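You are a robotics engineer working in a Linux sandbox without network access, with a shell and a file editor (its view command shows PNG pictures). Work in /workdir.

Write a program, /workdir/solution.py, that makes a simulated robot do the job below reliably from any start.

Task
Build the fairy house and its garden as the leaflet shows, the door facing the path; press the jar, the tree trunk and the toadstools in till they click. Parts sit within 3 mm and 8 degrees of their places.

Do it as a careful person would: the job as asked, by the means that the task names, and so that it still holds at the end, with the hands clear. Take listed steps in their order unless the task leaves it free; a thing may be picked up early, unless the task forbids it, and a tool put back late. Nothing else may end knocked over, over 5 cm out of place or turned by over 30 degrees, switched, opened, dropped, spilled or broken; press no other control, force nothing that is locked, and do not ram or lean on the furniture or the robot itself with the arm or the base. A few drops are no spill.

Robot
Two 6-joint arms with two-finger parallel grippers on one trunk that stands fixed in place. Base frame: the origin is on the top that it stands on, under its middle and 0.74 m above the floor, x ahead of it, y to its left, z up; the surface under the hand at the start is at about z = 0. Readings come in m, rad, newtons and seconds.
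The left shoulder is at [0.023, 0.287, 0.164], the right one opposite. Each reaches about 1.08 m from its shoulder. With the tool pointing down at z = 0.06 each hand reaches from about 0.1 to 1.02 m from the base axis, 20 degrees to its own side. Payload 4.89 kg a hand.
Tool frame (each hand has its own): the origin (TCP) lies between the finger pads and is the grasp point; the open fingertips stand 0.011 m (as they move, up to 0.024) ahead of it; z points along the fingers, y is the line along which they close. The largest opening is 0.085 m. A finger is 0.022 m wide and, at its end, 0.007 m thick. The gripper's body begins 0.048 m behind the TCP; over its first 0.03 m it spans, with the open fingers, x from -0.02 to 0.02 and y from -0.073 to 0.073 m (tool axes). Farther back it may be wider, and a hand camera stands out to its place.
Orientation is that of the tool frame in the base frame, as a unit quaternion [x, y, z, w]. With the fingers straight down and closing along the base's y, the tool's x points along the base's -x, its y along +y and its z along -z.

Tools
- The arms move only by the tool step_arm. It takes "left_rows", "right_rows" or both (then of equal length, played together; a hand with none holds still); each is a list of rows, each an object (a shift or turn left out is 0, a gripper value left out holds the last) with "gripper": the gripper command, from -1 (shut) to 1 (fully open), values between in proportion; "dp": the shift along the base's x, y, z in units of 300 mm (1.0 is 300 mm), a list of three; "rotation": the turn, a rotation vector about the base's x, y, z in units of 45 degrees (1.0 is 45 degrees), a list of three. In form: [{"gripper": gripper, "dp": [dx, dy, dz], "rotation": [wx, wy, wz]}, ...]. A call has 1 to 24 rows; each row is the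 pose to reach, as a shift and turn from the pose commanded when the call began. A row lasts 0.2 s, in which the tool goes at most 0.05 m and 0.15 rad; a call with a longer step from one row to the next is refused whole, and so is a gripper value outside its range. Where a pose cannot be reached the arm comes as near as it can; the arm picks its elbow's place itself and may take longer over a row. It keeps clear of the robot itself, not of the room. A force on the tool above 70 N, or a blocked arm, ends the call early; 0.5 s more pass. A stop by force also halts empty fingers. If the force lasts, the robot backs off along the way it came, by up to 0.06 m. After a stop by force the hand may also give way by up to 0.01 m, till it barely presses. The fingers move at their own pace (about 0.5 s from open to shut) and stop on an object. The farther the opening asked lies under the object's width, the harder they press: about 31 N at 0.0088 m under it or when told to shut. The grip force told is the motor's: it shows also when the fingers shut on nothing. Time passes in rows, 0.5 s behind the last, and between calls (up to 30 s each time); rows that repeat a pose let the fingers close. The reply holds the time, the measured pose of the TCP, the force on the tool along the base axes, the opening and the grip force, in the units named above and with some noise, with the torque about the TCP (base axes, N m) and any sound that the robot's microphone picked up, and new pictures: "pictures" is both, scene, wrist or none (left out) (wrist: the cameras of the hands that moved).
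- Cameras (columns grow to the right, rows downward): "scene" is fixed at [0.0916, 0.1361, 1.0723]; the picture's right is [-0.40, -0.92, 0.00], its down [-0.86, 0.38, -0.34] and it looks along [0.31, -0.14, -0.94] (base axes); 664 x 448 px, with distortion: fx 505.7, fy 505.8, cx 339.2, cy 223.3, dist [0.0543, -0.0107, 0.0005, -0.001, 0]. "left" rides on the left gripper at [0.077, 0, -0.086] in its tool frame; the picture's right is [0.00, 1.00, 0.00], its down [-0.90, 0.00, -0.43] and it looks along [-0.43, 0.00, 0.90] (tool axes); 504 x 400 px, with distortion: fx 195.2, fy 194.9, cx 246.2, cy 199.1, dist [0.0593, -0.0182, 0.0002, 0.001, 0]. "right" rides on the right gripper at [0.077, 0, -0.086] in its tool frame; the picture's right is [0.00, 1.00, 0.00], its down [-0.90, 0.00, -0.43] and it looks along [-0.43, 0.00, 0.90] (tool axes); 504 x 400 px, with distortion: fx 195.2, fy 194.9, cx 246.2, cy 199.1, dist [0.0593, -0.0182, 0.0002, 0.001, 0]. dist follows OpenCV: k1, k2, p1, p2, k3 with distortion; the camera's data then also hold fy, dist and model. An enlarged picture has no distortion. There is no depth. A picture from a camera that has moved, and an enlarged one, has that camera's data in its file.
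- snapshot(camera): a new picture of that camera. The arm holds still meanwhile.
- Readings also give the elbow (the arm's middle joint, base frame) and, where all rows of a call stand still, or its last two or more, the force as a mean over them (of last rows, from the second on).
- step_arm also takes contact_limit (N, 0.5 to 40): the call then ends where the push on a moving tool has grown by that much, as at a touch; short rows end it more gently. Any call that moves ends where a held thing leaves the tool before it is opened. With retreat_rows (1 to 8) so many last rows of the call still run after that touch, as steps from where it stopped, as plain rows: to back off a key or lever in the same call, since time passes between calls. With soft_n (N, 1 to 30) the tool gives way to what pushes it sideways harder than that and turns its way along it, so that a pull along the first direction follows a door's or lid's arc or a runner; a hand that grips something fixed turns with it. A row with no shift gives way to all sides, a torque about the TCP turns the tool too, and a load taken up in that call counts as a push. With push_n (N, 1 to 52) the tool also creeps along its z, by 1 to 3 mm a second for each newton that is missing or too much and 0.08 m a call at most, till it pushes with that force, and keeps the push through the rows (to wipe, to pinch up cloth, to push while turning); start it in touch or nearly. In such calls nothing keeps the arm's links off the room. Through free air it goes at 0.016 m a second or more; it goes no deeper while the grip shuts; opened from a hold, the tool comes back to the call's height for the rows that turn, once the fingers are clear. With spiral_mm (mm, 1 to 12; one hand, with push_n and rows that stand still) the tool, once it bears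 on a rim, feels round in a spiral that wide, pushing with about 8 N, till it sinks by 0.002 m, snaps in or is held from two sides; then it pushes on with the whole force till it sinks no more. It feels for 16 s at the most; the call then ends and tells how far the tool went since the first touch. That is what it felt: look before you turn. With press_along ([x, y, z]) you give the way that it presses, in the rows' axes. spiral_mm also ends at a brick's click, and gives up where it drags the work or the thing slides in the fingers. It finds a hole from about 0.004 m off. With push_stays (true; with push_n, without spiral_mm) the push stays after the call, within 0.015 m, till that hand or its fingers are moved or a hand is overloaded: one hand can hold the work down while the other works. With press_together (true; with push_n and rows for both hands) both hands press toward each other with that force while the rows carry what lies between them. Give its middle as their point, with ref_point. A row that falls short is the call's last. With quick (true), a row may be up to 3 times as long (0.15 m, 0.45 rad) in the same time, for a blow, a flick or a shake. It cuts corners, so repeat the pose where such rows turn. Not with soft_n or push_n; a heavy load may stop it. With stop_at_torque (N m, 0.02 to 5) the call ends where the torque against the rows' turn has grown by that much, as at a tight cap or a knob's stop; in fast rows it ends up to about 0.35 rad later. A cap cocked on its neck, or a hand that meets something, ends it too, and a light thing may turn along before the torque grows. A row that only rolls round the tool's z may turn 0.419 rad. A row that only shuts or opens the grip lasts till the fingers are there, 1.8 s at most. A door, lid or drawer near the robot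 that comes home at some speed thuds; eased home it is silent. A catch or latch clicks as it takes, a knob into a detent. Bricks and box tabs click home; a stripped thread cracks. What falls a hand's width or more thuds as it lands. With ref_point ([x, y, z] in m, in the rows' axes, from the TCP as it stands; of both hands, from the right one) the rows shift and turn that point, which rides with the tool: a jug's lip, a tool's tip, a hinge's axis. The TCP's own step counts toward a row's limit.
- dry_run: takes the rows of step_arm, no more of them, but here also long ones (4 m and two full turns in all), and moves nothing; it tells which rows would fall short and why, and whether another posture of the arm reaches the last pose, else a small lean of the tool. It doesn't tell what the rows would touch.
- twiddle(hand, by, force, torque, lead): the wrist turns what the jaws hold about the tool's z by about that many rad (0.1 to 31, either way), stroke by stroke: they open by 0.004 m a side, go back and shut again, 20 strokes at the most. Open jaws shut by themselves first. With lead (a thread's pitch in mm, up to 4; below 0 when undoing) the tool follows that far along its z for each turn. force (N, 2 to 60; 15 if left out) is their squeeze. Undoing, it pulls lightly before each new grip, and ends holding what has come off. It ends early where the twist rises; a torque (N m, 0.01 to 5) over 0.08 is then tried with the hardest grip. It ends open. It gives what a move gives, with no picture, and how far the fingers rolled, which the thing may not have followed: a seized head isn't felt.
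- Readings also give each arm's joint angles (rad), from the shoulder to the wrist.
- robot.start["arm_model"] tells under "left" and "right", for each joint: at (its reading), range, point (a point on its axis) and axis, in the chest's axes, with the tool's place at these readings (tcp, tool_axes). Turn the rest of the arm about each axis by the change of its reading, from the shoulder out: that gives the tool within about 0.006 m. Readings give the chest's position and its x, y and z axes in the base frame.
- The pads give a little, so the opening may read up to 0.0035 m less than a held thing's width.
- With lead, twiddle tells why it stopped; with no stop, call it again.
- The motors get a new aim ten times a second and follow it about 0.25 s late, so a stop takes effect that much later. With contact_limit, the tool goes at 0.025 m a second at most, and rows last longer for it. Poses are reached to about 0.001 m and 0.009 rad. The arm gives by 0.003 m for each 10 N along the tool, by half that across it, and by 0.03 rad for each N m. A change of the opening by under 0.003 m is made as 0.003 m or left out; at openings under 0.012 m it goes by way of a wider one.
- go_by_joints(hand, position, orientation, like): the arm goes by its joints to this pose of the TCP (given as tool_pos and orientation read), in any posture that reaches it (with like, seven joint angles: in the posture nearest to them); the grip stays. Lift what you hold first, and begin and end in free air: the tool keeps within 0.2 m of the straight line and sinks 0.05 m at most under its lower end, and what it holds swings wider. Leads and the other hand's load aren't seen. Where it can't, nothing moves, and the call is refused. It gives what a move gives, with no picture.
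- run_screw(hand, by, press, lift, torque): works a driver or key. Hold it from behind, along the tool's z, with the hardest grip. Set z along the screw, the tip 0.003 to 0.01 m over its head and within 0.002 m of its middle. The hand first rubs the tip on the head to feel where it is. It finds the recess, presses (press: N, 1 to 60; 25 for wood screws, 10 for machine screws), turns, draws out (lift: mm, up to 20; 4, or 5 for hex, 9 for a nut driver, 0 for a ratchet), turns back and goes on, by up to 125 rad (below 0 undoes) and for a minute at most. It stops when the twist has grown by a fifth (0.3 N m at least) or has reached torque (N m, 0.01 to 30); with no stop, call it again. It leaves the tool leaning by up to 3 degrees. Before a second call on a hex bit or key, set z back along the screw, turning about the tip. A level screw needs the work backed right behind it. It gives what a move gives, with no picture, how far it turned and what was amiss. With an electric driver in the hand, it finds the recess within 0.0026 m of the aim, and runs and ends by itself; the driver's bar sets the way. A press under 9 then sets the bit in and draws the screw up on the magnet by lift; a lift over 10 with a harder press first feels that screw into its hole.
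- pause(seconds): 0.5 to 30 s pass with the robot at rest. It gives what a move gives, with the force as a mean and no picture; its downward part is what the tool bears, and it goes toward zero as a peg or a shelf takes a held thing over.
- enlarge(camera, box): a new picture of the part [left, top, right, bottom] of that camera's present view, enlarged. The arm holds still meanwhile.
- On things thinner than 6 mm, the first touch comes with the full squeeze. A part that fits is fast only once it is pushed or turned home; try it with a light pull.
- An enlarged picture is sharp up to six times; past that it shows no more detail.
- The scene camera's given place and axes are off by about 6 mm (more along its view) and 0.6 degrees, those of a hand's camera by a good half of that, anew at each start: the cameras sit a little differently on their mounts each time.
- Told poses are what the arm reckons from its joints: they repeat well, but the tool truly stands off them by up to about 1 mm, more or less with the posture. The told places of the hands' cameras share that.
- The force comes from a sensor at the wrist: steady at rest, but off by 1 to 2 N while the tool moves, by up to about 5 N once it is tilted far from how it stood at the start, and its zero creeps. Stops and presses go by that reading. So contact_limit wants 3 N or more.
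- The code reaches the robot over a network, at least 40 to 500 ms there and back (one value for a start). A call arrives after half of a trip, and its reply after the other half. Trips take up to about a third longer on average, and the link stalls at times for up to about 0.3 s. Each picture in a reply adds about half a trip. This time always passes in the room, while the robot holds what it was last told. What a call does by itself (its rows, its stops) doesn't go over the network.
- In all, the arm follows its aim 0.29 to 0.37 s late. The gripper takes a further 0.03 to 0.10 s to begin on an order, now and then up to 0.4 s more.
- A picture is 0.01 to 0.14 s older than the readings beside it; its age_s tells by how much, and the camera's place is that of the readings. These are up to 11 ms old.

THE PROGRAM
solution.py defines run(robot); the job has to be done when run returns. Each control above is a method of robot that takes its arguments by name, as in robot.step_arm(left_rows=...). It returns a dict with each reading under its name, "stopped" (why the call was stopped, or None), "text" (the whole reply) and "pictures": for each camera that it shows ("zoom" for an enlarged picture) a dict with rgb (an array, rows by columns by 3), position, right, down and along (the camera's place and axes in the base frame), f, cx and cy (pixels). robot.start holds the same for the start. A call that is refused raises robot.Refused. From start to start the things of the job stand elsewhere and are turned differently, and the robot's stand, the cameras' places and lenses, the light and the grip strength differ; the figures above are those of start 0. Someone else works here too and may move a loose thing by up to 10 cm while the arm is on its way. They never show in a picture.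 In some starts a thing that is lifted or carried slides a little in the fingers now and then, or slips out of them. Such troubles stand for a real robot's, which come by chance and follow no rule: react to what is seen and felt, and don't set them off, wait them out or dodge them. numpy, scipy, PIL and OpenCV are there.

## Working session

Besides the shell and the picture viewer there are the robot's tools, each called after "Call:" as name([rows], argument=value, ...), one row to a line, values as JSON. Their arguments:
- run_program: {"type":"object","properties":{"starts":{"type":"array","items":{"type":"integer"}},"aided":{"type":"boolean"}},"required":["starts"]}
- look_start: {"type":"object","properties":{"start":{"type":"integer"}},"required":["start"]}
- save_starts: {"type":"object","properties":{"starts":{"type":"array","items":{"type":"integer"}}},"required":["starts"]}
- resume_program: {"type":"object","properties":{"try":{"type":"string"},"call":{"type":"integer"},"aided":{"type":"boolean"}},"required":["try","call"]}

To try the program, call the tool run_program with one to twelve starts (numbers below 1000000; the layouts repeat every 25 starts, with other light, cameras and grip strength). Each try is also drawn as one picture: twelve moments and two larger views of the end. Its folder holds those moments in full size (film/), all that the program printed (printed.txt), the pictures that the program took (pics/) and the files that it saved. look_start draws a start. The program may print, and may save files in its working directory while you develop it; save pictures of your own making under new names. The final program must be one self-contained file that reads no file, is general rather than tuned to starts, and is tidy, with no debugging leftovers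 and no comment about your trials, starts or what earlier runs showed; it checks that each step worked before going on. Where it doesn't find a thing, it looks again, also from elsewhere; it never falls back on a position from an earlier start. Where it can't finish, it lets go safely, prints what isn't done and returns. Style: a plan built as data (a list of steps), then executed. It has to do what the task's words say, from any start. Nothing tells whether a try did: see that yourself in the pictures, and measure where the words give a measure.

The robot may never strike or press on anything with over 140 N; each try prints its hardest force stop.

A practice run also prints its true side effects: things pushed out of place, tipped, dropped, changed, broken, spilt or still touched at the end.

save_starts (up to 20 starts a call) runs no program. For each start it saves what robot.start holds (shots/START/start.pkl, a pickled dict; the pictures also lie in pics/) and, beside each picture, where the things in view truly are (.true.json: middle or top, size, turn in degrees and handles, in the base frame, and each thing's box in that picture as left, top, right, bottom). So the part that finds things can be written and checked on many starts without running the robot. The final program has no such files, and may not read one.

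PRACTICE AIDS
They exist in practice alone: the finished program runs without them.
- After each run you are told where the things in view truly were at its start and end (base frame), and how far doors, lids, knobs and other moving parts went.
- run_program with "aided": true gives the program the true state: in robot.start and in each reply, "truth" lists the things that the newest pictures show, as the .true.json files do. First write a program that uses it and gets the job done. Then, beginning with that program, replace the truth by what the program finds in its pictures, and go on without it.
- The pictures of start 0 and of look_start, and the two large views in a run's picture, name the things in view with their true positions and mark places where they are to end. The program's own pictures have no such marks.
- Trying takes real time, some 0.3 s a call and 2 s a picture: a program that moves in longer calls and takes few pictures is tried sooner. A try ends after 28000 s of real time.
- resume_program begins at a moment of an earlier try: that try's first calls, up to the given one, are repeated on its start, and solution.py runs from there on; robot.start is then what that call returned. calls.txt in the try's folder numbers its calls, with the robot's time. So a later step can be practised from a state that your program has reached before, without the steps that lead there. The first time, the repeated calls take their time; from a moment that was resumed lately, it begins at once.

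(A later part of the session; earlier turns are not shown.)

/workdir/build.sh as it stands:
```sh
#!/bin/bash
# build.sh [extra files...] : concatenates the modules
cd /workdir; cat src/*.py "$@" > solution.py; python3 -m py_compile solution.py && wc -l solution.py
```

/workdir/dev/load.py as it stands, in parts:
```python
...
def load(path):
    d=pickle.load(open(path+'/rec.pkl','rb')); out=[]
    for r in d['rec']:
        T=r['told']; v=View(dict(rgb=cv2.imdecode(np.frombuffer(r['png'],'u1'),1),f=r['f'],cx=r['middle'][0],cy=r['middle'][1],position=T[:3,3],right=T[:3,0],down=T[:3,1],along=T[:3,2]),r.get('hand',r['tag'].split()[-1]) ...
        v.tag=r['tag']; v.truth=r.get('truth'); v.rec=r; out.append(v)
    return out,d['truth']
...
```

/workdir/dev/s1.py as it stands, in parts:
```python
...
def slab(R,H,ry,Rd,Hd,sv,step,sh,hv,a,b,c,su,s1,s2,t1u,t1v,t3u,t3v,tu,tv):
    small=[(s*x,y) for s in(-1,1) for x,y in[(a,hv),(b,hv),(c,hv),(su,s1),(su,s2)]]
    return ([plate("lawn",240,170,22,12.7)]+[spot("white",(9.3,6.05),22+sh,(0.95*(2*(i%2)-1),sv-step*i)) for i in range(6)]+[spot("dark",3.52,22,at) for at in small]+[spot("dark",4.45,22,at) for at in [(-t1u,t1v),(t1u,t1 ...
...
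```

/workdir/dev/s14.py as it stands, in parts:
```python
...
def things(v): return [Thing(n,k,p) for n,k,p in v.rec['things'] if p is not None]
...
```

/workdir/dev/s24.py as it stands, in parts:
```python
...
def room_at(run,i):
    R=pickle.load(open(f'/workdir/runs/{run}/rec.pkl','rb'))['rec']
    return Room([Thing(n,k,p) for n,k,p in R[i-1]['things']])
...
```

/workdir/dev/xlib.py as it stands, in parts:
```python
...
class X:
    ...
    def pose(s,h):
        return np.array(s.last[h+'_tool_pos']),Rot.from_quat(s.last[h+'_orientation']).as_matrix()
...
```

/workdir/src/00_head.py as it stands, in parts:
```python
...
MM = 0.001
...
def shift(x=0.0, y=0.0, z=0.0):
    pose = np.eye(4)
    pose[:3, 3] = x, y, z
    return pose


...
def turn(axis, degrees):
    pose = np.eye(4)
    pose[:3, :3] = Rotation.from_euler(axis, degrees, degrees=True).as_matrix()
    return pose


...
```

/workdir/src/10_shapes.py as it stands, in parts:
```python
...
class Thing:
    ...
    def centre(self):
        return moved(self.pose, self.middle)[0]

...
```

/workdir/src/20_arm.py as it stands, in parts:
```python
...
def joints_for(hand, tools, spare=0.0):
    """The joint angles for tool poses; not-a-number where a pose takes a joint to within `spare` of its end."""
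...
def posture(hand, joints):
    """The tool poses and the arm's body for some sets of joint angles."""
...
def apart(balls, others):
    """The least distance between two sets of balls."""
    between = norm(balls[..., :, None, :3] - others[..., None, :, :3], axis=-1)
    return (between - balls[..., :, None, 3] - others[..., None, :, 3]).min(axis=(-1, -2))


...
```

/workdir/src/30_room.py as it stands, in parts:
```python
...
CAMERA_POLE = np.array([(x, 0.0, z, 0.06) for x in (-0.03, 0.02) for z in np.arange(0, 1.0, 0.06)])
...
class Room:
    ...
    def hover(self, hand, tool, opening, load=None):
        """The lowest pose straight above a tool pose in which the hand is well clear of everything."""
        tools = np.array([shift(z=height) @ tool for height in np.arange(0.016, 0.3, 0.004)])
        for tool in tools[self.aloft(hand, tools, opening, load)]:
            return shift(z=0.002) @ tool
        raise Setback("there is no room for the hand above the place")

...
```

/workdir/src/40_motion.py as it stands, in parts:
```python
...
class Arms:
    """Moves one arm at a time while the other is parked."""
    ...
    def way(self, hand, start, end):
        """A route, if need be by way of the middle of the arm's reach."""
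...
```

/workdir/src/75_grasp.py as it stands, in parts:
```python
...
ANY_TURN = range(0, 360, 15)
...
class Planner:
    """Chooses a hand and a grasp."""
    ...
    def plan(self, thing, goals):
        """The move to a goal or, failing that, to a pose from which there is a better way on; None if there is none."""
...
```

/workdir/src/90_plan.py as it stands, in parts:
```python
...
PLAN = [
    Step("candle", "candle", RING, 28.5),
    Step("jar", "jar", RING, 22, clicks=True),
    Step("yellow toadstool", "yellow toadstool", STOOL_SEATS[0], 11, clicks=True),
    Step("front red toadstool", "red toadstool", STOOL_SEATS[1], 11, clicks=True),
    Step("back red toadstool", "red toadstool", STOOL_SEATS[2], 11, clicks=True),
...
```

```bash
cd /workdir; cat src/80_handle.py src/90_plan.py; grep -v hunch runs/031_start114/log.txt | cut -c1-200 | tail -90
```

```text
# ---------------------------------------------------------------- picking up, putting down and pressing

LIGHT_PUSH, FIRM_PUSH, CLICK_PUSH = 9, 17, 40       # newtons
HOLDING = 6                                         # the least grip force on a part, in newtons
DOWN, ON_THE_RIM = 0.003, 0.0085                    # heights above its seat up to which a part is down, or in its hole
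ASTRAY = 0.005                                      # a part that sinks farther from its hole is only tipping over
EMPTY = 0.003                                       # fingers that shut farther hold nothing
STEEP_ENOUGH = 55                                   # degrees from the vertical, up to which a view shows the slab well


class Hands:
    """Handles one part at a time.  A grip is the tool's pose in the frame of the part."""

    def __init__(self, finder):
        self.finder, self.arms, self.room = finder, finder.arms, finder.room
        self.grip = None

    def approach(self, hand, tool, opening):
        """Sets the fingers and brings the hand to hover over a pose."""
        self.arms.take(hand)
        self.arms.grip(hand, opening)
        self.arms.go(hand, self.room.hover(hand, tool, opening))

    def line_up(self, hand, tool):
        self.arms.straight(hand, raised(tool, self.arms.tool(hand)[2, 3]))

    def rise(self, hand):
        tool = self.arms.tool(hand)
        self.arms.straight(hand, self.room.hover(hand, tool, self.arms.opening(hand), self.arms.load), 0.012)

    def hold(self, thing, grip):
        self.room.held, self.grip, thing.pose, thing.built = thing, grip, None, False
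        self.arms.load = moved(inv(grip), thing.points[::max(1, len(thing.points) // 250)])

    def let_go(self, hand, opening):
        thing, pose = self.room.held, self.arms.tool(hand) @ inv(self.grip)
        self.arms.grip(hand, opening)
        thing.pose, self.room.held, self.arms.load = pose, None, None
        self.rise(hand)

    def still_holds(self, hand):
        """Feels whether the part is still between the fingers, and notes it as lost if it is not."""
        self.arms.grip(hand, 0)
        if self.arms.opening(hand) < EMPTY:
            self.room.held.trail += (self.arms.tool(hand)[:3, 3],)
            self.room.held, self.arms.load = None, None
        return self.room.held is not None

    def get_clear(self):
        """After a setback: puts down what the hand may still hold, right where it is, and lifts the hand."""
        hand = self.arms.active
        if self.room.held and self.still_holds(hand):
            tool = self.arms.tool(hand)
            self.arms.lower(hand, shift(z=-moved(tool, self.arms.load)[:, 2].min()) @ tool)
            self.let_go(hand, self.arms.opening(hand) + 0.008)
        elif hand:
            self.rise(hand)

    def straddle(self, thing, move):
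        """Lowers the open fingers round a part; if they meet something, it is taken to lie a little to one side."""
        pose, closing_line = thing.pose, (thing.pose @ move.grip)[:3, 1]
        for aside in (0, 0.0015, -0.0015):
            tool = shift(*aside * closing_line) @ pose @ move.grip
            self.line_up(move.hand, tool)
            if self.arms.lower(move.hand, tool) < 0.002:
                thing.pose = tool @ inv(move.grip)
                return
            self.rise(move.hand)
        raise Setback(f"the fingers met something on their way to the {thing.name}")

    def pick_up(self, thing, move, firmly=True):
        hand, narrowest, widest = move.hand, max(move.family.width - 0.005, 0), move.family.width + 0.0025
        self.approach(hand, thing.pose @ move.grip, move.pick_opening)
        self.finder.track(thing, hand, thing.centre, thing.radius + 0.015)
        self.straddle(thing, move)
        self.arms.grip(hand, 0 if firmly else narrowest)
        width = self.arms.opening(hand)
        if not narrowest < width < widest or self.arms.reading[hand + "_gripper_force"] < HOLDING:
            self.arms.grip(hand, move.pick_opening)
            raise Setback(f"the fingers closed to {width / MM:.0f} mm on the {thing.name}, which is not as planned")
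        thing.trail = (thing.centre,)
        self.hold(thing, inv(thing.pose) @ self.arms.tool(hand))

    def transfer(self, thing, move, step=None):
        """Carries out a move.  `step` is the step of the plan, if the move ends in the part's seat."""
        self.pick_up(thing, move, firmly=step is not None or thing.kind == "jar")
        hand, picked_at = move.hand, self.arms.tool(move.hand)
        try:
            self.rise(hand)
            self.seat(thing, move, step) if step else self.set_down(thing, move, move.end)
        except Setback:
            if self.still_holds(hand):
                self.set_down(thing, move, picked_at @ inv(self.grip))
                self.let_go(hand, move.pick_opening)
            raise
        self.let_go(hand, move.put_opening)

    def adjust(self, thing, move):
        """Carries out a small move without taking the part out of its hole."""
        change = move.end @ inv(thing.pose)
        self.pick_up(thing, move)
        here = self.arms.tool(move.hand)
        target = change @ here
        target[2, 3] = here[2, 3]
        self.arms.run(move.hand, line(here, target, MM), contact_limit=2 * TOUCH)
        self.let_go(move.hand, move.put_opening)

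    def shove(self, thing, hand, start, end):
        """Pushes a part along with the shut fingertips."""
        self.approach(hand, start, 0)
        if self.arms.lower(hand, start) > 0.002:
            raise Setback(f"the fingers met something on their way to the {thing.name}")
        self.arms.run(hand, line(start, end, 0.004), contact_limit=TOUCH)
        reached = self.arms.tool(hand)
        thing.pose = shift(*unit(gap(start, end)[0]) * max(0, norm(gap(start, reached)[0]) - 0.009)) @ thing.pose
        self.arms.straight(hand, line(reached, start, 0.004)[0])
        self.rise(hand)

    def bring(self, thing, move, end):
        """Hovers with a part over a pose."""
        self.arms.go(move.hand, self.room.hover(move.hand, end @ self.grip, move.put_opening, self.arms.load))
        if self.arms.opening(move.hand) < EMPTY:
            raise Setback(f"the {thing.name} has slipped out of the fingers")

    def set_down(self, thing, move, end):
        self.bring(thing, move, end)
        self.line_up(move.hand, end @ self.grip)
        self.arms.lower(move.hand, shift(z=-0.001) @ end @ self.grip)

    def seat(self, thing, move, step):
        """Takes the part in the hand to its seat and puts it in.  A small slide is at first only partly believed."""
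        hand, slab, host = move.hand, self.room.slab, self.room.things[step.host]
        end, by_the_head = move.end.copy(), thing.kind == "bird" and move.family.width <= HEAD_AND_BEAK
        drop, host_clicked = (inv(slab.pose) @ end)[2, 3] - step.height * MM, host.clicked
        for small in (0 if by_the_head else max(0.0045, 0.15 * thing.radius), 0):
            self.bring(thing, move, end)
            seen = self.finder.in_hand(thing, hand, self.grip, by_the_head)
            if norm(gap(inv(seen), inv(self.grip))[0]) > small:
                self.hold(thing, seen)
                self.bring(thing, move, end)
            else:
                self.hold(thing, inv(between(inv(self.grip), inv(seen), [1 / 3])[0]))
            held = [replace(thing, pose=self.arms.tool(hand) @ inv(self.grip))]
            if host is not slab or angle((self.arms.tool(hand) @ CAMERA)[:3, 3] - end[:3, 3], UP) < STEEP_ENOUGH:
                self.finder.track(host, hand, end[:3, 3], 0.09 if host is slab else host.radius + 0.015, held)
            if host is not slab:
                end[:2, 3] = (move.end[:2, 3] + host.top[:2]) / 2
            target = end @ self.grip
            if not self.room.finger_room(hand, shift(z=0.006) @ target[None], move.family.width, spare=0)[0]:
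                raise Setback(f"the {thing.name} has slid too far for its seat")
            self.line_up(hand, target)
            if self.insert(thing, hand, target, drop, step.clicks and drop < MM):
                return
            self.rise(hand)
            if host.clicked != host_clicked:
                raise Setback(f"the {host.name} has come loose")
        raise Setback(f"the {thing.name} does not go into its seat")

    def insert(self, thing, hand, target, drop, clicks):
        """Lowers a part into its hole, feeling for it if need be, and tells whether it went in."""
        arms, clicks_before = self.arms, self.arms.clicks

        def short():
            return arms.above(hand, target) if arms.clicks == clicks_before else 0.0

        arms.lower(hand, shift(z=-0.001 - drop) @ target)
        if short() > DOWN:
            arms.press(hand, LIGHT_PUSH, short())
        if short() > ON_THE_RIM:
            arms.feel_for_hole(hand)
            if short() > ON_THE_RIM or norm(gap(arms.tool(hand), target)[0][:2]) > ASTRAY:
                return False
        if clicks and arms.clicks == clicks_before:
            arms.press(hand, CLICK_PUSH, short() + 0.003)
        elif short() > DOWN:
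            arms.press(hand, FIRM_PUSH, short())
        thing.clicked = clicks and arms.clicks > clicks_before
        return True

    def press_home(self, thing):
        """Presses on top of a part with the shut fingertips."""
        tools = np.array([shift(*thing.top) @ tool_facing(yaw, pitch) @ shift(z=-fingertip(0))
                          for pitch in (0, -15, 15) for yaw in sorted(range(-180, 180, 15), key=abs)])
        for hand in sorted(PARKED, key=lambda hand: hand != self.arms.active):
            for tool in tools[self.room.finger_room(hand, shift(z=-0.008) @ tools, 0, thing) > 0][:1]:
                self.approach(hand, tool, 0)
                if self.arms.lower(hand, shift(z=-0.002) @ tool) > ON_THE_RIM:
                    raise Setback(f"the fingers met something on their way to the {thing.name}")
                self.arms.press(hand, CLICK_PUSH, 0.012)
                thing.clicked = True
                return self.rise(hand)
        raise Setback(f"the fingers cannot press on the {thing.name}")


# ---------------------------------------------------------------- the plan

# A step: the part, its seat on the slab (millimetres, degrees), what it sits on, and whether it clicks in.
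Step = namedtuple("Step", "name kind at height yaw host clicks", defaults=(0, "slab", False))
PLAN = [
    Step("candle", "candle", RING, 28.5),
    Step("jar", "jar", RING, 22, clicks=True),
    Step("yellow toadstool", "yellow toadstool", STOOL_SEATS[0], 11, clicks=True),
    Step("front red toadstool", "red toadstool", STOOL_SEATS[1], 11, clicks=True),
    Step("back red toadstool", "red toadstool", STOOL_SEATS[2], 11, clicks=True),
    Step("tree trunk", "trunk", TRUNK_SEAT, 11, clicks=True),
    Step("tree crown", "crown", TRUNK_SEAT, 62, host="tree trunk"),
    Step("bird", "bird", TRUNK_SEAT, 89, host="tree crown"),
    Step("roof", "roof", RING, 92, host="jar"),
    Step("chimney pot", "pot", RING, 131, host="roof"),
    Step("left side fence", "fence", (-107, -14), 11, 90),
    Step("left front fence", "fence", (-72, -68), 11),
    Step("right front fence", "fence", (72, -68), 11),
    Step("right side fence", "fence", (107, -14), 11, 90),
    Step("arch", "arch", (0, -68), 11),
]
SAME_TURNS = {"jar": (0,), "bird": (0,), "fence": (0, 180), "arch": (0, 180)}
HIDDEN_AT_THE_END = ("candle", "jar", "trunk")
NEAR_ENOUGH, STRAIGHT_ENOUGH = 0.003, 8
STRICTNESS = (0.7,) * 5 + (1,) * 7                  # for each attempt at a step, the share of these that is accepted
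TROUBLES = (Setback, ValueError, IndexError, cv2.error)


class Builder:
    def __init__(self, robot):
        supports = [Thing(name, name.split()[-1]) for name in ("slab", "leaflet", "left board", "right board")]
        self.room = Room(supports + [Thing(step.name, step.kind) for step in PLAN])
        self.arms = Arms(robot, self.room)
        self.finder = Finder(Eyes(robot, self.arms))
        self.planner, self.hands = Planner(self.arms), Hands(self.finder)

    def seats(self, step):
        seat = self.room.slab.pose @ shift(*np.r_[step.at, step.height] * MM) @ turn("z", step.yaw)
        return [seat @ turn("z", yaw) for yaw in SAME_TURNS.get(step.kind, ANY_TURN)]

    def misfit(self, step):
        """The seat that suits a part's turn best, the shift of the part's middle from it, and the angle."""
        thing = self.room.things[step.name]
        turned, seat = min(((np.degrees(norm(gap(seat, thing.pose)[1])), seat) for seat in self.seats(step)),
                           key=lambda pair: pair[0])
        if step.kind not in SAME_TURNS or thing.clicked and not thing.facing_known:
            turned = angle(thing.pose[:3, 2], UP)
        elif not thing.facing_known:
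            turned = 180
        return seat, thing.centre - moved(seat, thing.middle)[0], turned

    def sits_well(self, step, strictness):
        _, offset, turned = self.misfit(step)
        return norm(offset) < strictness * NEAR_ENOUGH and turned < strictness * STRAIGHT_ENOUGH

    def advance(self, step, strictness):
        """Looks at a part and does the next thing that it needs; tells whether it was found in its seat."""
        thing = self.room.things[step.name]
        self.finder.locate(thing)
        if not self.sits_well(step, strictness) and norm(self.misfit(step)[1]) < 0.008:
            self.finder.check_slab()
        seat, offset, turned = self.misfit(step)
        over_its_hole = norm(offset[:2]) < 0.008 and turned < 25 and thing.radius * norm(thing.pose[:2, 2]) < 0.009
        in_its_hole = over_its_hole and abs(offset[2]) < 0.0015
        if self.sits_well(step, strictness) and thing.clicked == step.clicks:
            thing.built = True
        elif over_its_hole and step.clicks and (offset[2] > 0.0015 or not thing.clicked) and offset[2] < 0.009:
            self.hands.press_home(thing)
        elif in_its_hole and (move := self.planner.finishing_move(thing, thing.pose, [seat])):
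            self.hands.adjust(thing, move)
        else:
            self.carry(step, thing)
        return thing.built

    def carry(self, step, thing):
        """Takes a part to its seat or to a better place to start from, or else makes room round it."""
        thing.clicked, seats = False, self.seats(step)
        if move := self.planner.plan(thing, seats if thing.facing_known else self.planner.rests(thing, [np.eye(4)])):
            into_seat = norm(move.end[:3, 3] - seats[0][:3, 3]) < max(DROPS) + MM
            return self.hands.transfer(thing, move, step if into_seat else None)
        for other in self.room.neighbours(thing):
            if self.finder.examine(other) and (move := self.planner.aside(other)):
                return self.hands.transfer(other, move)
        return self.hands.shove(thing, *self.planner.shove(thing))

    def build(self, step):
        self.room.things[step.name].built, self.room.whim = False, 0.0
        for strictness in STRICTNESS:
            try:
                if self.advance(step, strictness):
                    return
            except TROUBLES as trouble:
                print(f"{step.name}: {trouble}; trying again")
                self.room.whim += 0.4
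                self.recover(step)
                self.mend(step)
        raise Setback(f"the {step.name} could not be put in its place")

    def recover(self, step):
        """Gets the hand clear and checks what else may have moved."""
        thing = self.room.things[step.name]
        with suppress(*TROUBLES):
            self.hands.get_clear()
            self.arms.park()
            self.finder.check_slab()
            if thing.pose is not None:
                self.finder.look_round(thing.centre)

    def mend(self, step):
        """Repeats the earlier steps whose parts may have come loose, and have nothing on top yet."""
        for earlier in PLAN[:PLAN.index(step)]:
            part = self.room.things[earlier.name]
            covered = any(other.host == earlier.name and self.room.things[other.name].built for other in PLAN)
            if not (covered or part.built and part.clicked == earlier.clicks):
                self.build(earlier)

    def prepare(self):
        self.arms.clear_the_table()
        for attempts_left in (2, 1, 0):
            try:
                return self.finder.map_the_table()
            except TROUBLES:
                self.room.whim += 0.8
                if not attempts_left:
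                    raise

    def inspect(self):
        """The steps whose parts no longer seem to sit in their places."""
        views = self.finder.check_slab()
        parts = [(step, self.room.things[step.name]) for step in PLAN if step.kind not in HIDDEN_AT_THE_END]
        return [step for step, part in parts if agreement(part, part.pose, views, self.room.known(part)) < LIKELY]


def run(robot):
    builder = Builder(robot)
    try:
        builder.prepare()
        for step in PLAN:
            builder.build(step)
            builder.mend(step)
        for step in builder.inspect():
            builder.build(step)
        print("The fairy house and its garden are built.")
    except TROUBLES as trouble:
        print(f"Stopped: {trouble}. Not done:", ", ".join(part.name for part in builder.room.parts if not part.built))
    with suppress(*TROUBLES):
        builder.hands.get_clear()
        builder.arms.park()
 536.7   press 9 6.6: 77.9 77.1/-0,-1,4 76.6/-1,0,7 75.9/-0,1,9 76.4/1,-0,-1 drift [0.1, -0.1]
 541.6   press 40 8.1: 76.4 76.3/-1,0,6 75.8/-1,1,9 74.8/-1,-1,13 70.9/1,-1,12 SNAP 70.9/1,-0,1 drift [0.4, 0.0]
 552.1 examine tree trunk pic 69 0.76 [387.6, 144.6, 46.8] tilt 0 dir 118 yaw -17 True | err [-0.4, 0.6, -0.2] true tilt 0 yaw 79.0
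 552.1 BUILT tree trunk [-0.3, -0.0, 0.3] 0.0 cpu 147
 559.8 examine tree crown pic 71 0.79 [238.2, 371.0, 38.0] tilt 0 dir 37 yaw 26 True | err [0.2, 0.0, 1.0] true tilt 0 yaw 91.0
 559.8 PLAN tree crown #298 left cost 0.4 w 43 open 57/57 lean 15/15 to [387.9, 144.6, 81.0] tilt 0 dir -17 yaw -1 SEAT
 575.2 track tree crown pic 72 sup 0.81 moved [-0.1, 0.5, 0.0] | err [0.0, 0.6, 1.0] true tilt 0 yaw 91.0
 580.5   lower short 0.3
 582.3   holding 42.8 27 N
 586.6 in_hand tree crown pic 73 sup 0.81 foot moved [0.4, 0.9, 2.5] rot 0 belief | err [-1.0, -0.3, 0.4]  seen | err [-0.6, 0.7, 2.9] true tilt 1 yaw 63.0
 586.6 track tree trunk pic 74 sup 0.42 moved [0.0, 0.0, 0.0] | err [-0.4, 0.6, -0.2] true tilt 0 yaw 79.0
 592.3    #313 {'contact_limit': 4.5} [390.3, 141.1, 96.9] [0.1, -1.2, 1.1] 0.0428  in row 14 (left hand): touch; the commanded pose now lies on the row's line, as far along as []
 592.3   lower short 2.6
 601.5 examine tree crown pic 76 0.59 [388.4, 145.7, 81.9] tilt 0 dir -17 yaw 18 True | err [-0.6, 0.7, 0.9] true tilt 1 yaw 63.0
 601.5 BUILT tree crown [0.5, 1.1, 0.9] 0.0 cpu 152
 609.3 examine bird pic 78 0.92 [268.8, 318.4, 24.6] tilt 0 dir 49 yaw -89 True | err [-1.2, 0.4, 0.6] true tilt 0 yaw -89.0
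 609.3 PLAN bird #324 left cost 0.8 w 16 open 30/30 lean 8/8 to [388.5, 144.6, 106.0] tilt 0 dir -17 yaw -91 SEAT
 617.3 track bird pic 79 sup 0.98 moved [0.5, 0.3, 0.0] | err [-0.7, 0.6, 0.6] true tilt 0 yaw -89.0
 622.3   lower short 0.4
 623.5   holding 15.6 26 N
 628.9 in_hand bird pic 80 sup 0.94 foot moved [0.9, 0.7, -1.4] rot 0 belief | err [-1.3, -0.1, 0.6]  seen | err [-0.4, 0.6, -0.8] true tilt 0 yaw -90.0
 628.9 track tree crown pic 81 sup 0.84 moved [-0.4, 0.4, 0.0] | err [-1.0, 1.1, 0.9] true tilt 1 yaw 63.0
 634.6    #337 {'contact_limit': 4.5} [390.8, 144.7, 128.4] [0.5, 0.0, 0.7] 0.0156  in row 13 (left hand): touch; the commanded pose now lies on the row's line, as far along as []
 634.6   lower short 1.0
 645.3 examine bird pic 83 0.86 [388.5, 145.6, 106.7] tilt 0 dir 67 yaw -91 True | err [-1.5, 0.6, 0.7] true tilt 1 yaw -91.0
 645.3 BUILT bird [0.0, 1.0, 0.7] 0.5 cpu 162
 655.7 examine roof pic 85 0.68 [349.9, 361.3, 43.4] tilt 0 dir -132 yaw -1 True | err [-0.1, 0.3, 0.4] true tilt 0 yaw 91.0
 655.7 PLAN roof #348 left cost 0.2 w 21 open 35/35 lean 0/0 to [361.9, 59.2, 117.0] tilt 0 dir -17 yaw -46 SEAT
 666.7 track roof pic 86 sup 0.89 moved [0.1, 0.4, -0.0] | err [-0.0, 0.7, 0.4] true tilt 0 yaw 91.0
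 671.5   lower short -0.3
 672.8   holding 20.5 27 N
 680.2 in_hand roof pic 87 sup 0.76 foot moved [0.2, 1.1, 0.3] rot 1 belief | err [-0.7, 0.2, 0.6]  seen | err [-0.5, 0.7, 0.9] true tilt 0 yaw 43.0
 680.2 track jar pic 88 sup 0.50 moved [0.0, 0.0, 0.0] | err [-0.2, 1.4, 0.1] true tilt 0 yaw -90.0
 685.8    #363 {'contact_limit': 4.5} [362.9, 59.3, 153.2] [-0.5, -0.3, 0.9] 0.02  in row 12 (left hand): touch; the commanded pose now lies on the row's line, as far along as []
 685.8   lower short 1.7
 698.4 examine roof pic 91 0.52 [362.4, 59.5, 116.9] tilt 0 dir 32 yaw -49 True | err [-0.6, 0.5, -0.1] true tilt 0 yaw 43.0
 698.4 BUILT roof [0.5, 0.4, -0.1] 0.0 cpu 171
 706.6 examine chimney pot pic 93 0.84 [211.1, 436.7, 7.6] tilt 88 dir 85 yaw 175 True | err [0.1, 0.7, -0.4] true tilt 88 yaw 174.0
 706.6 PLAN chimney pot #376 left cost 7.0 w 24 open 34/38 lean 68/68 to [375.0, 389.9, 25.6] tilt 88 dir 115 yaw -155 
 719.0 track chimney pot pic 94 sup 1.00 moved [0.6, 0.9, -0.0] | err [0.7, 1.5, -0.4] true tilt 88 yaw 174.0
 723.7   lower short -0.3
 724.9    #382 {} [224.4, 453.1, 20.0] [-0.8, 4.1, -0.3] 0.0191  in row 1 (left hand): the held thing left the tool; the commanded pose is now the measured o []
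 726.1   ! pick_up the fingers closed to 19 mm on the chimney pot, which is not as planned
 726.1   ! transfer the fingers closed to 19 mm on the chimney pot, which is not as planned
 742.8 check_slab sup 0.90 [331.6, 59.7, 16.0] tilt 0 dir -24 yaw -91 | err [-0.4, 0.7, -0.0] true tilt 0 yaw -91.0
 760.5 examine chimney pot pic 102 0.82 [157.4, 459.0, 7.6] tilt 88 dir 53 yaw 143 True | err [-0.6, 1.0, -0.4] true tilt 88 yaw 141.0
 760.5 PLAN chimney pot #402 left cost 7.1 w 24 open 38/38 lean 68/68 to [345.0, 344.7, 25.6] tilt 88 dir 83 yaw 173 
 774.1   ! pick_up the arm fell short of its aim
 774.1   ! transfer the arm fell short of its aim
 781.3 examine chimney pot pic 104 0.82 [157.4, 459.1, 7.6] tilt 88 dir 53 yaw 143 True | err [-0.6, 1.1, -0.4] true tilt 88 yaw 141.0
 781.3 PLAN chimney pot #410 left cost 7.7 w 24 open 38/38 lean 68/68 to [345.0, 344.7, 25.6] tilt 88 dir 83 yaw 173 
 793.4   ! pick_up the arm fell short of its aim
 793.4   ! transfer the arm fell short of its aim
 809.4 check_slab sup 0.93 [331.5, 59.8, 16.0] tilt 0 dir -35 yaw -91 | err [-0.5, 0.8, -0.0] true tilt 0 yaw -91.0
 826.7 examine chimney pot pic 112 0.83 [157.2, 459.5, 7.6] tilt 88 dir 53 yaw 143 True | err [-0.8, 1.5, -0.4] true tilt 88 yaw 141.0
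 826.7 PLAN chimney pot #431 left cost 7.6 w 24 open 38/38 lean 68/68 to [345.0, 344.8, 25.6] tilt 88 dir 83 yaw 173 
 839.6   ! pick_up the arm fell short of its aim
 839.6   ! transfer the arm fell short of its aim
 857.4 check_slab sup 0.92 [331.8, 60.0, 16.0] tilt 0 dir -53 yaw -92 | err [-0.2, 1.0, -0.0] true tilt 0 yaw -91.0
 874.9 examine chimney pot pic 120 0.81 [157.3, 458.7, 7.6] tilt 88 dir 53 yaw 143 True | err [-0.7, 0.7, -0.4] true tilt 88 yaw 141.0
 874.9 PLAN chimney pot #452 left cost 8.4 w 24 open 38/38 lean 68/68 to [345.0, 345.0, 25.6] tilt 88 dir 83 yaw 173 
 886.6   ! pick_up the arm fell short of its aim
 886.6   ! transfer the arm fell short of its aim
 902.6 check_slab sup 0.95 [331.6, 59.8, 16.0] tilt 0 dir -53 yaw -91 | err [-0.4, 0.8, -0.0] true tilt 0 yaw -91.0
 916.5 examine chimney pot pic 128 0.84 [157.3, 459.5, 7.7] tilt 89 dir 53 yaw 143 True | err [-0.7, 1.5, -0.3] true tilt 88 yaw 141.0
 916.5 PLAN chimney pot #473 left cost 7.2 w 24 open 38/38 lean 68/68 to [345.0, 344.8, 25.7] tilt 89 dir 83 yaw 173 
 927.6   ! pick_up the arm fell short of its aim
 927.6   ! transfer the arm fell short of its aim
 943.6 check_slab sup 0.93 [331.3, 59.9, 16.0] tilt 0 dir -54 yaw -91 | err [-0.7, 0.9, -0.0] true tilt 0 yaw -91.0
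 966.5 examine chimney pot pic 136 0.81 [157.5, 459.0, 7.6] tilt 88 dir 53 yaw 143 True | err [-0.5, 1.0, -0.4] true tilt 88 yaw 141.0
 966.5 PLAN chimney pot #495 left cost 8.0 w 24 open 38/38 lean 68/68 to [345.0, 344.9, 25.6] tilt 88 dir 83 yaw 173 
 978.6   ! pick_up the arm fell short of its aim
 978.6   ! transfer the arm fell short of its aim
 994.6 check_slab sup 0.94 [331.5, 59.8, 16.0] tilt 0 dir -56 yaw -91 | err [-0.5, 0.8, -0.0] true tilt 0 yaw -91.0
1010.4 examine chimney pot pic 144 0.83 [157.3, 458.9, 7.6] tilt 88 dir 53 yaw 143 True | err [-0.7, 0.9, -0.4] true tilt 88 yaw 141.0
1010.4 PLAN chimney pot #516 left cost 9.2 w 16 open 30/30 lean 68/68 to [345.0, 344.8, 25.6] tilt 88 dir 83 yaw 173 
1023.5 track chimney pot pic 145 sup 1.00 moved [0.8, 1.3, -0.0] | err [0.1, 2.3, -0.4] true tilt 88 yaw 141.0
1028.3   lower short 0.3
1030.7   ! pick_up the fingers closed to 11 mm on the chimney pot, which is not as planned
1030.7   ! transfer the fingers closed to 11 mm on the chimney pot, which is not as planned
1048.9 check_slab sup 0.90 [331.4, 59.5, 16.0] tilt 0 dir -59 yaw -91 | err [-0.6, 0.5, -0.0] true tilt 0 yaw -91.0
1069.9 examine chimney pot pic 153 0.81 [157.3, 451.1, 7.7] tilt 88 dir 114 yaw -156 True | err [-0.7, 0.1, -0.3] true tilt 88 yaw -159.0
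1101.9 check_slab sup 0.94 [331.6, 59.7, 16.0] tilt 0 dir -63 yaw -91 | err [-0.4, 0.7, -0.0] true tilt 0 yaw -91.0
1121.2 examine chimney pot pic 161 0.84 [157.3, 451.1, 7.6] tilt 88 dir 113 yaw -157 True | err [-0.7, 0.1, -0.4] true tilt 88 yaw -159.0
1152.5 check_slab sup 0.94 [331.3, 59.7, 16.0] tilt 0 dir -67 yaw -91 | err [-0.7, 0.7, -0.0] true tilt 0 yaw -91.0
1169.7 examine chimney pot pic 169 0.79 [157.2, 451.6, 7.7] tilt 88 dir 113 yaw -157 True | err [-0.8, 0.6, -0.3] true tilt 88 yaw -159.0
1201.1 check_slab sup 0.90 [331.7, 60.0, 16.0] tilt 0 dir -70 yaw -91 | err [-0.3, 1.0, -0.0] true tilt 0 yaw -91.0
1219.1 examine chimney pot pic 177 0.81 [157.0, 451.8, 7.7] tilt 88 dir 114 yaw -156 True | err [-1.0, 0.8, -0.3] true tilt 88 yaw -159.0
1250.0 check_slab sup 0.94 [331.4, 59.4, 16.0] tilt 0 dir -71 yaw -91 | err [-0.6, 0.4, -0.0] true tilt 0 yaw -91.0
1261.9   ! build the chimney pot could not be put in its place
```

```bash
cd /workdir; ls runs/031_start114 | head -20; sed -n '395,412p' runs/031_start114/calls.txt | cut -c1-300; for d in runs/*_start14 runs/*_start39 runs/*_start64; do echo $d; grep -h "chimney pot" $d/log.txt 2>/dev/null| grep -v hunch | grep -E "PLAN|!|examine" | cut -c1-170 | head -8; done; cat dev/rec.py | head -80
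```

```text
calls.txt
film
film.png
log.txt
pics
printed.txt
rec.pkl
solution.py
395 751.3 s step_arm
396 751.5 s enlarge
397 754.4 s step_arm
398 754.6 s enlarge
399 758.0 s step_arm
400 758.1 s enlarge
401 760.5 s step_arm
402 760.7 s enlarge
403 771.8 s step_arm
404 774.1 s step_arm
405 775.2 s step_arm
406 777.3 s step_arm
407 778.7 s step_arm
408 778.9 s enlarge
409 781.3 s step_arm
410 781.5 s enlarge
411 791.1 s step_arm
412 793.4 s step_arm
runs/016_start14
runs/018_start14
runs/026_start39
 708.9 examine chimney pot pic 90 0.85 [212.0, 436.5, 7.7] tilt 89 dir 85 yaw 175 True | err [1.0, 0.5, -0.3] true tilt 88 yaw 174.0
 708.9 PLAN chimney pot #352 left cost 5.6 w 24 open 30/38 lean 34/34 to [345.0, 344.1, 25.7] tilt 89 dir 55 yaw 145 
 748.5 examine chimney pot pic 93 0.77 [345.0, 345.6, 25.7] tilt 89 dir 57 yaw 147 True | err [1.0, 0.6, -0.3] true tilt 88 yaw 145.0
 748.5 PLAN chimney pot #369 left cost 4.2 w 16 open 30/30 lean 66/22 to [362.9, 58.3, 146.0] tilt 0 dir -31 yaw 44 SEAT
 795.7 examine chimney pot pic 98 0.73 [363.7, 59.6, 146.6] tilt 0 dir 105 yaw 47 True | err [0.7, 0.6, 0.6] true tilt 0 yaw -6.0
runs/027_start64
 742.3 examine chimney pot pic 103 0.84 [212.2, 436.1, 7.6] tilt 88 dir 85 yaw 175 True | err [1.2, 0.1, -0.4] true tilt 88 yaw 174.0
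 742.3 PLAN chimney pot #392 left cost 6.4 w 24 open 32/38 lean 51/51 to [345.0, 344.4, 25.6] tilt 88 dir 85 yaw 175 
 761.5   ! pick_up the fingers closed to 20 mm on the chimney pot, which is not as planned
 761.5   ! transfer the fingers closed to 20 mm on the chimney pot, which is not as planned
 795.9 examine chimney pot pic 112 0.73 [202.7, 428.6, 7.7] tilt 88 dir 52 yaw 142 True | err [0.7, 0.6, -0.3] true tilt 88 yaw 141.0
 795.9 PLAN chimney pot #418 left cost 5.2 w 16 open 26/30 lean 58/30 to [362.6, 58.6, 146.0] tilt 0 dir 5 yaw 44 SEAT
 835.2 examine chimney pot pic 117 0.71 [364.1, 57.5, 149.8] tilt 89 dir 135 yaw -135 True | err [0.1, 0.5, -0.2] true tilt 88 yaw 44.0
 845.3 PLAN chimney pot #445 left cost 3.7 w 16 open 26/30 lean 29/60 to [362.4, 58.5, 146.0] tilt 0 dir 5 yaw -32 SEAT


# ---- dev only: recording
import sys, pickle, time, traceback
REC=[]; PR=[]; XY=[]; STATE={'robot':None,'tag':'','truth':None,'b':None}
def log(*a):
    b=STATE['b']; print('%6.1f'%b.arms.reading['t'],*a,file=LOG,flush=True)
def V6(T): return np.r_[T[:3,3]*1000,np.degrees(cv2.Rodrigues(T[:3,:3])[0][:,0])].round(1).tolist()
def desc(th,pose=None):
    pose=th.pose if pose is None else pose
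    if pose is None: return 'None'
    return '%s tilt %.0f dir %.0f yaw %.0f'%((moved(pose,th.middle)[0]*1000).round(1).tolist(),angle(pose[:3,2],UP),heading(pose[:3,2]),heading(pose[:3,0]))
KINDS={'garden slab':'slab','small electric candle':'candle','spotted roof':'roof','chimney pot':'pot','tree crown':'crown','little bird':'bird','picket fence':'fence','garden arch':'arch','cottage jar':'jar','tree trunk':'trunk','toadstool':'red toadstool'}
def truth_things(truth):
    out=[]
    for t in truth:
        if t['name'] in KINDS:
            th=Thing(KINDS[t['name']],KINDS[t['name']]); R=turn('z',float(t['yaw']))@turn('x',float(t['tilt'])); th.pose=shift(*t['centre'])@R@shift(*-th.middle); out.append(th)
    return out
def vs_truth(th,pose=None):
    pose=th.pose if pose is None else pose
    if pose is None or not STATE['truth']: return ''
    c=moved(pose,th.middle)[0]; L=[t for t in STATE['truth'] if KINDS.get(t['name'],'').split()[-1:]==th.kind.split()[-1:]]
    if not L: return '| not in truth'
    t=min(L,key=lambda t:norm(c-t['centre'])); return '| err %s true tilt %s yaw %s'%(((c-t['centre'])*1000).round(1).tolist(),t['tilt'],t['yaw'])
class Spy:
    def __init__(s,r): s.r=r; s.start=r.start; s.Refused=r.Refused; s.n=0
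    def enlarge(s,**k):
        s.n+=1; o=s.r.enlarge(**k); STATE['truth']=o.get('truth'); return o
    def step_arm(s,**k):
        if STATE['b'].arms.reading['t']>2300: raise TimeoutError
        s.n+=1; o=s.r.step_arm(**k); h='left' if 'left_rows' in k else 'right'
        extra=[l[:110] for l in o.get('text','').split('\n') if l.startswith(('heard','the ')) ]
        if STATE['tag'].startswith('press '): PR.append('%.1f/%s%s'%(o[h+'_tool_pos'][2]*1000,','.join('%.0f'%x for x in np.array(o[h+'_force'])-STATE['b'].arms.idle_force),' SNAP' if extra else '')); XY.append(o[h+'_tool_pos'][:2])
        if o['stopped'] or extra and not STATE['tag'].startswith('press ') or 'push_n' in k: print('%6.1f'%o['t'],'   #%d'%s.n,{a:b for a,b in k.items() if 'rows' not in a and a!='press_along'},np.round(np.array(o[h+'_tool_pos'])*1000,1).tolist(),o[h+'_force'],o[h+'_width'],(o['stopped'] or '').replace('the force on the tool changed by as much as was asked','touch')[7:100],extra,file=LOG,flush=True)
        return o
def wrap(cls,name,before=None,after=None):
    f=getattr(cls,name)
    def g(self,*a,**k):
        old=STATE['tag']; STATE['tag']=name+' '+(a[0].name if a and hasattr(a[0],'name') else '') if name not in('shoot','lower','grip') else old
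        if before: before(self,*a,**k)
        try: r=f(self,*a,**k)
        except Setback as e: log('  !',name,e); raise
        finally: STATE['tag']=old
        if after: after(self,r,*a,**k)
        return r
    setattr(cls,name,g)
def _shot(self,v,*a,**k):
    REC.append(dict(tag=STATE['tag'],hand=v.hand,png=cv2.imencode('.png',v.rgb)[1].tobytes(),f=v.focal,middle=v.middle,told=v.told,camera=v.camera,tool=v.tool,opening=v.opening,truth=STATE['truth'],t=self.arms.reading['t'],n=self.robot.n,things=[(t.name,t.kind,None if t.pose is None else t.pose.copy()) for t in self.room.things.values()]))
wrap(Eyes,'shoot',after=_shot)
LAST={}
_pin,_ref=pinpoint,refine
def pinpoint(*a,**k):
    m=_pin(*a,**k); LAST['score']=m.score
    if STATE['tag'].startswith(('search','find_support')): log('    hunch',a[0].kind,'%.2f'%m.score,desc(a[0],m.pose) if m.pose is not None else None)
    return m
def refine(*a,**k):
    f=_ref(*a,**k); LAST['support']=f.support; LAST['sups']=(LAST.get('sups',[])+[f.support])[-5:]; LAST['fit']=f; LAST['from']=a[1]; return f
wrap(Finder,'examine',after=lambda s,r,th:log('examine',th.name,'pic',len(REC),'%.2f'%LAST['score'],desc(th),th.facing_known,vs_truth(th)))
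wrap(Finder,'track',after=lambda s,r,th,*a:log('track',th.name,'pic',len(REC),'sup %.2f'%LAST['support'],'moved',((th.centre-moved(LAST['from'],th.middle)[0])*1000).round(1).tolist(),vs_truth(th)))
wrap(Finder,'in_hand',after=lambda s,r,th,h,g,ro:log('in_hand',th.name,'pic',len(REC),'sup %.2f'%(LAST['support'] if ro else max(LAST['sups'])),'foot moved',((s.arms.tool(h)@inv(r)-s.arms.tool(h)@inv(g))[:3,3]*1000).round(1).tolist(),'rot %.0f'%norm(V6(inv(r)@g)[3:]),'belief',vs_truth(th,s.arms.tool(h)@inv(g)).split('true')[0],'seen',vs_truth(th,s.arms.tool(h)@inv(r))))
wrap(Finder,'calibrate',after=lambda s,r,h:log('calibrate',h,len(r),'sup %.2f'%LAST['support'],V6(s.eyes.mounts[h]),desc(s.room.slab),vs_truth(s.room.slab)))
for _n in('search','find_support','find_slab','look_round','search_everywhere'): wrap(Finder,_n)
wrap(Finder,'check_slab',after=lambda s,r:log('check_slab','sup %.2f'%LAST['support'],desc(s.room.slab),vs_truth(s.room.slab)))
wrap(Finder,'map_the_table',after=lambda s,r:[log('mapped',t.name,desc(t)) for t in s.room.things.values()])
def _plan(name):
    return lambda s,th,m,*a:log(name,th.name,'#%d'%s.arms.robot.n,m.hand,'cost %.1f'%m.cost,'w %.0f'%(m.family.width*1000),'open %.0f/%.0f'%(m.pick_opening*1000,m.put_opening*1000),'lean %.0f/%.0f'%tuple(angle((p@m.grip)[:3,2],-UP) for p in(th.pose,m.end)),'to',desc(th,m.end),'SEAT' if a and a[0] else '')
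wrap(Hands,'transfer',before=_plan('PLAN')); wrap(Hands,'adjust',before=_plan('ADJUST'))
_rc=Builder.recover
def _recover(self,step):
    if sys.exc_info()[0] is not Setback: log(traceback.format_exc())
    _rc(self,step)
Builder.recover=_recover
wrap(Arms,'lower',after=lambda s,r,h,p:log('  lower short %.1f'%(r*1000)))
wrap(Hands,'pick_up',after=lambda s,r,th,m,**k:log('  holding %.1f %.0f N'%(s.arms.opening(m.hand)*1000,s.arms.reading[m.hand+'_gripper_force'])))
wrap(Arms,'press',before=lambda s,h,f,t:(PR.clear(),XY.clear(),XY.append(s.tool(h)[:2,3]),PR.append('%.1f'%(s.tool(h)[2,3]*1000))),after=lambda s,r,h,f,t:log('  press',f,'%.1f:'%(t*1000),' '.join(PR),'drift',((np.array(XY[-1])-XY[0])*1000).round(1).tolist()))
wrap(Hands,'shove',before=lambda s,th,h,a,b:log('SHOVE',th.name,h,V6(a),V6(b)[:3]))
wrap(Hands,'press_home',before=lambda s,th:log('PRESS',th.name))
wrap(Builder,'build',after=lambda s,r,st:log('BUILT',st.name,(s.misfit(st)[1]*1000).round(1).tolist(),'%.1f'%s.misfit(st)[2],'cpu %.0f'%time.process_time()))
wrap(Builder,'inspect',after=lambda s,r:log('inspect',[x.name for x in r]))
```

```bash
cd /workdir; cat dev/s24.py; grep -n '"pot"' -A6 src/10_shapes.py | head -30; grep -n "def tool_facing" -A8 src/00_head.py
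```

```text
from load import *
def loadsome(run,idx):
    R=pickle.load(open(f'/workdir/runs/{run}/rec.pkl','rb'))['rec']; out=[]
    for i in idx:
        r=R[i-1]; T=r['told']; v=View(dict(rgb=cv2.imdecode(np.frombuffer(r['png'],'u1'),1),f=r['f'],cx=r['middle'][0],cy=r['middle'][1],position=T[:3,3],right=T[:3,0],down=T[:3,1],along=T[:3,2]),r['hand'],inv(T)@r['camera'],r['tool'],r['opening']); v.rec=r; v.truth=r['truth']; out.append(v)
    return out
def room_at(run,i):
    R=pickle.load(open(f'/workdir/runs/{run}/rec.pkl','rb'))['rec']
    return Room([Thing(n,k,p) for n,k,p in R[i-1]['things']])
if __name__=='__main__':
  ims=[]
  for run,idx in (('016_start2',(84,85)),('016_start2',(90,91)),('016_start13',(103,104))):
    V=loadsome(run,idx); room=room_at(run,idx[-1]+1); th=room.things['bird']; others=room.known(th); res=[]
    for roll in range(0,360,15):
        f=refine(th,th.pose@turn('z',roll),V,others,FREELY,reaches=np.geomspace(3,.8,7)); sc=agreement(th,f.pose,V,others)
        res.append((sc+.6*f.support,sc,f.support,heading(f.pose[2,:3]),f.pose))
    print(run,[t['yaw'] for t in V[-1].truth if 'bird' in t['name']],' '.join('%.2f/%.2f/%.0f'%r[1:4] for r in sorted(res,key=lambda r:-r[0])[:9]))
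    best=max(res,key=lambda r:r[0])[-1]
    for v in V: ims.append(draw(v,th,best,others,(255,0,0),k=2)[200:600,300:700])
  montage(ims,3)
119:    "pot": [peg(3), lathe("clay", (7.5, 11), (6.8, 26)), lathe("clay", (8, 26), (8, 30)), spot("grey", 5.5, 30)],
120-    "fence": [peg(3, -22), peg(3, 22)] + [picket(x) for x in range(-22, 23, 11)]
121-             + [solid("white", product((-29, 29), (-2, 2), (h - 2, h + 2))) for h in (19.8, 33)],
122-    "arch": [peg(3, -17), peg(3, 17)] + hoop(17, 47.7, 4.3)
123-            + [lathe("pink", (4.3, 11), (4.3, 47.7), at=(x, 0)) for x in (-17, 17)],
124-}
125-SUPPORTS = ("slab", "board", "leaflet")
83:def tool_facing(yaw, pitch=0.0):
84-    """Fingers down, then leant about the closing line, then turned about the vertical."""
85-    return turn("z", yaw) @ turn("y", 180 + pitch)
86-
87-
```

```bash
cd /workdir; ls dev | tr '\n' ' '; sed -n 80,120p dev/rec.py; sed -n 60,118p src/10_shapes.py | grep -n "def peg" -A4; grep -n "def peg" -A4 src/10_shapes.py; cat runs/031_start114/printed.txt | head -30
```

```text
a.png b.png cfg.py drill.py e1.py e2.py e3.py e4.py e5.py e6.py e7.py e8.py ed.py f1.py f1.txt f2.txt fake.py fits.pkl fk fk0.txt fk1.txt kin0.py load.py m0.png mont.py p1.py probe2.py rec.py rect.py s1.py s10.py s11.py s12.py s13.py s14.py s15.py s16.py s17.py s18.py s19.py s2.py s20.py s21.py s22.py s23.py s24.py s25.py s26.py s27.py s28.py s29.py s3.py s30.py s31.py s33.py s34.py s35.py s36.py s4.py s40.py s41.py s42.py s43.py s44.py s45.py s46.py s47.py s48.py s49.py s5.py s50.py s51.py s52.py s53.out s53.py s54.py s55.py s55_027.pkl s55_030.pkl s56.py s6.py s7.py s8.py s9.py shapefit.py show.py stat_track.py t1.py t2.py t3.py t4.py tb.pkl v1.py v2.py xlib.py wrap(Builder,'inspect',after=lambda s,r:log('inspect',[x.name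 for x in r]))
_init=Builder.__init__
def _i(self,robot): _init(self,robot); STATE['b']=self
Builder.__init__=_i
_run=run
def run(robot):
    global LOG
    LOG=open('log.txt','w')
    try: _run(Spy(robot))
    except Exception: traceback.print_exc(); print(traceback.format_exc(),file=LOG)
    finally: LOG.close(); pickle.dump(dict(rec=REC,truth=robot.start.get('truth')),open('rec.pkl','wb')); print(len(REC),'pictures, t',STATE['b'].arms.reading['t'],'cpu %.0f'%time.process_time())
14:def peg(radius, x=0):
15-    return lathe("peg", (radius - 0.8, 0), (radius, 1), (radius, 11), at=(x, 0))
16-
17-
18-def toadstool(colour):
73:def peg(radius, x=0):
74-    return lathe("peg", (radius - 0.8, 0), (radius, 1), (radius, 11), at=(x, 0))
75-
76-
77-def toadstool(colour):
chimney pot: the fingers closed to 19 mm on the chimney pot, which is not as planned; trying again
chimney pot: the arm fell short of its aim; trying again
chimney pot: the arm fell short of its aim; trying again
chimney pot: the arm fell short of its aim; trying again
chimney pot: the arm fell short of its aim; trying again
chimney pot: the arm fell short of its aim; trying again
chimney pot: the arm fell short of its aim; trying again
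chimney pot: the fingers closed to 11 mm on the chimney pot, which is not as planned; trying again
chimney pot: the fingers cannot get at the chimney pot; trying again
chimney pot: the fingers cannot get at the chimney pot; trying again
chimney pot: the fingers cannot get at the chimney pot; trying again
chimney pot: the fingers cannot get at the chimney pot; trying again
Stopped: the chimney pot could not be put in its place. Not done: chimney pot, left side fence, left front fence, right front fence, right side fence, arch
183 pictures, t 1266.8 cpu 335
```

```bash
cd /workdir; ./build.sh; cd dev; cat > s60.py <<'E'
from s24 import *
import time
run='031_start114'
R=pickle.load(open(f'/workdir/runs/{run}/rec.pkl','rb'))['rec']
print([t for t in R[93]['truth'] if 'pot' in t['name'] or 'board' in t['name']])
room=room_at(run,103)
for t in room.things.values(): print(t.name, None if t.pose is None else t.centre.round(3))
for i in (101,102,103): print(i,R[i]['tag'],R[i]['hand'],R[i]['n'],R[i]['tool'][:3,3].round(3),joints_for('left',R[i]['tool'][None]).round(2))
class Rb: start={}
arms=Arms(Rb,room); pl=Planner(arms); th=room.things['chimney pot']
room.whim=0.4
step=[s for s in PLAN if s.name==th.name][0]
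seat=room.slab.pose @ shift(*np.r_[step.at, step.height] * MM); goals=[seat@turn('z',y) for y in ANY_TURN]
arms.active='left'
t=time.time(); m=pl.plan(th,goals); print(time.time()-t, m.cost, m.family.width)
tool=th.pose@m.grip; print(tool.round(3)); hov=room.hover('left',tool,m.pick_opening); print(hov[:3,3],joints_for('left',np.array([tool,hov])).round(2))
arms.opening=lambda h:m.pick_opening
legs=arms.way('left',R[101]['tool'],hov)
for leg in legs:
    print('leg',len(leg)); J=joints_for('left',leg); body=posture('left',J)[1]
    for p,j,a,b in zip(leg,J,apart(np.hstack([body.links, body.hand]), body.root),apart(np.hstack(body[1:]), CAMERA_POLE)): print(p[:3,3].round(3),j.round(2),a.round(3),b.round(3))
E
OPENBLAS_NUM_THREADS=1 python3 s60.py
```

```text
2058 solution.py
[{'name': 'spotted roof', 'centre': [0.363, 0.059, 0.117], 'size': [0.086, 0.086, 0.05], 'yaw': 43.0, 'tilt': 0, 'foot_top_z': [0.092, 0.142]}, {'name': 'chimney pot', 'centre': [0.211, 0.436, 0.008], 'size': [0.016, 0.016, 0.03], 'yaw': 174.0, 'tilt': 88, 'foot_top_z': [-0.004, 0.019]}]
slab [0.332 0.06  0.016]
leaflet [0.514 0.028 0.133]
left board [0.288 0.314 0.009]
right board [ 0.264 -0.215  0.009]
candle [0.361 0.059 0.047]
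jar [0.361 0.059 0.061]
yellow toadstool [0.311 0.119 0.033]
front red toadstool [0.308 0.002 0.032]
back red toadstool [ 0.383 -0.02   0.032]
tree trunk [0.387 0.144 0.047]
tree crown [0.388 0.146 0.082]
bird [0.388 0.145 0.107]
roof [0.362 0.059 0.117]
chimney pot [0.157 0.459 0.008]
left side fence [ 0.229 -0.262  0.029]
left front fence [ 0.229 -0.167  0.029]
right front fence [ 0.174 -0.261  0.029]
right side fence [ 0.174 -0.167  0.03 ]
arch [ 0.349 -0.215  0.04 ]
101 examine chimney pot left 402 [0.147 0.579 0.101] [[-1.57 -0.66  2.62  1.78  1.77 -0.85]]
102 examine chimney pot left 408 [0.281 0.459 0.092] [[-0.51 -0.2   2.41  1.74  1.82 -0.45]]
103 examine chimney pot left 410 [0.147 0.578 0.101] [[-1.56 -0.67  2.62  1.78  1.77 -0.85]]
7.599989414215088 7.214239378280021 0.024
[[-0.371 -0.136 -0.919  0.178]
 [-0.051  0.991 -0.126  0.466]
 [ 0.927 -0.    -0.375  0.02 ]
 [ 0.     0.     0.     1.   ]]
[0.17756686 0.46587367 0.05440285] [[-0.62  0.33  2.44  1.62  2.01 -0.19]
 [-0.62  0.21  2.42  1.49  2.01 -0.19]]
leg 8
[0.151 0.565 0.095] [-1.41 -0.58  2.61  1.78  1.85 -0.74] 0.05 0.087
[0.155 0.551 0.089] [-1.27 -0.48  2.6   1.76  1.92 -0.64] 0.051 0.128
[0.159 0.537 0.084] [-1.14 -0.37  2.58  1.73  1.97 -0.53] 0.054 0.176
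[0.162 0.522 0.078] [-1.02 -0.26  2.55  1.69  2.   -0.44] 0.057 0.223
[0.166 0.508 0.072] [-0.91 -0.15  2.53  1.64  2.02 -0.36] 0.055 0.267
[0.17  0.494 0.066] [-0.8  -0.03  2.5   1.59  2.03 -0.29] 0.051 0.308
[0.174 0.48  0.06 ] [-0.71  0.09  2.46  1.54  2.02 -0.23] 0.05 0.347
[0.178 0.466 0.054] [-0.62  0.21  2.42  1.49  2.01 -0.19] 0.05 0.373
```

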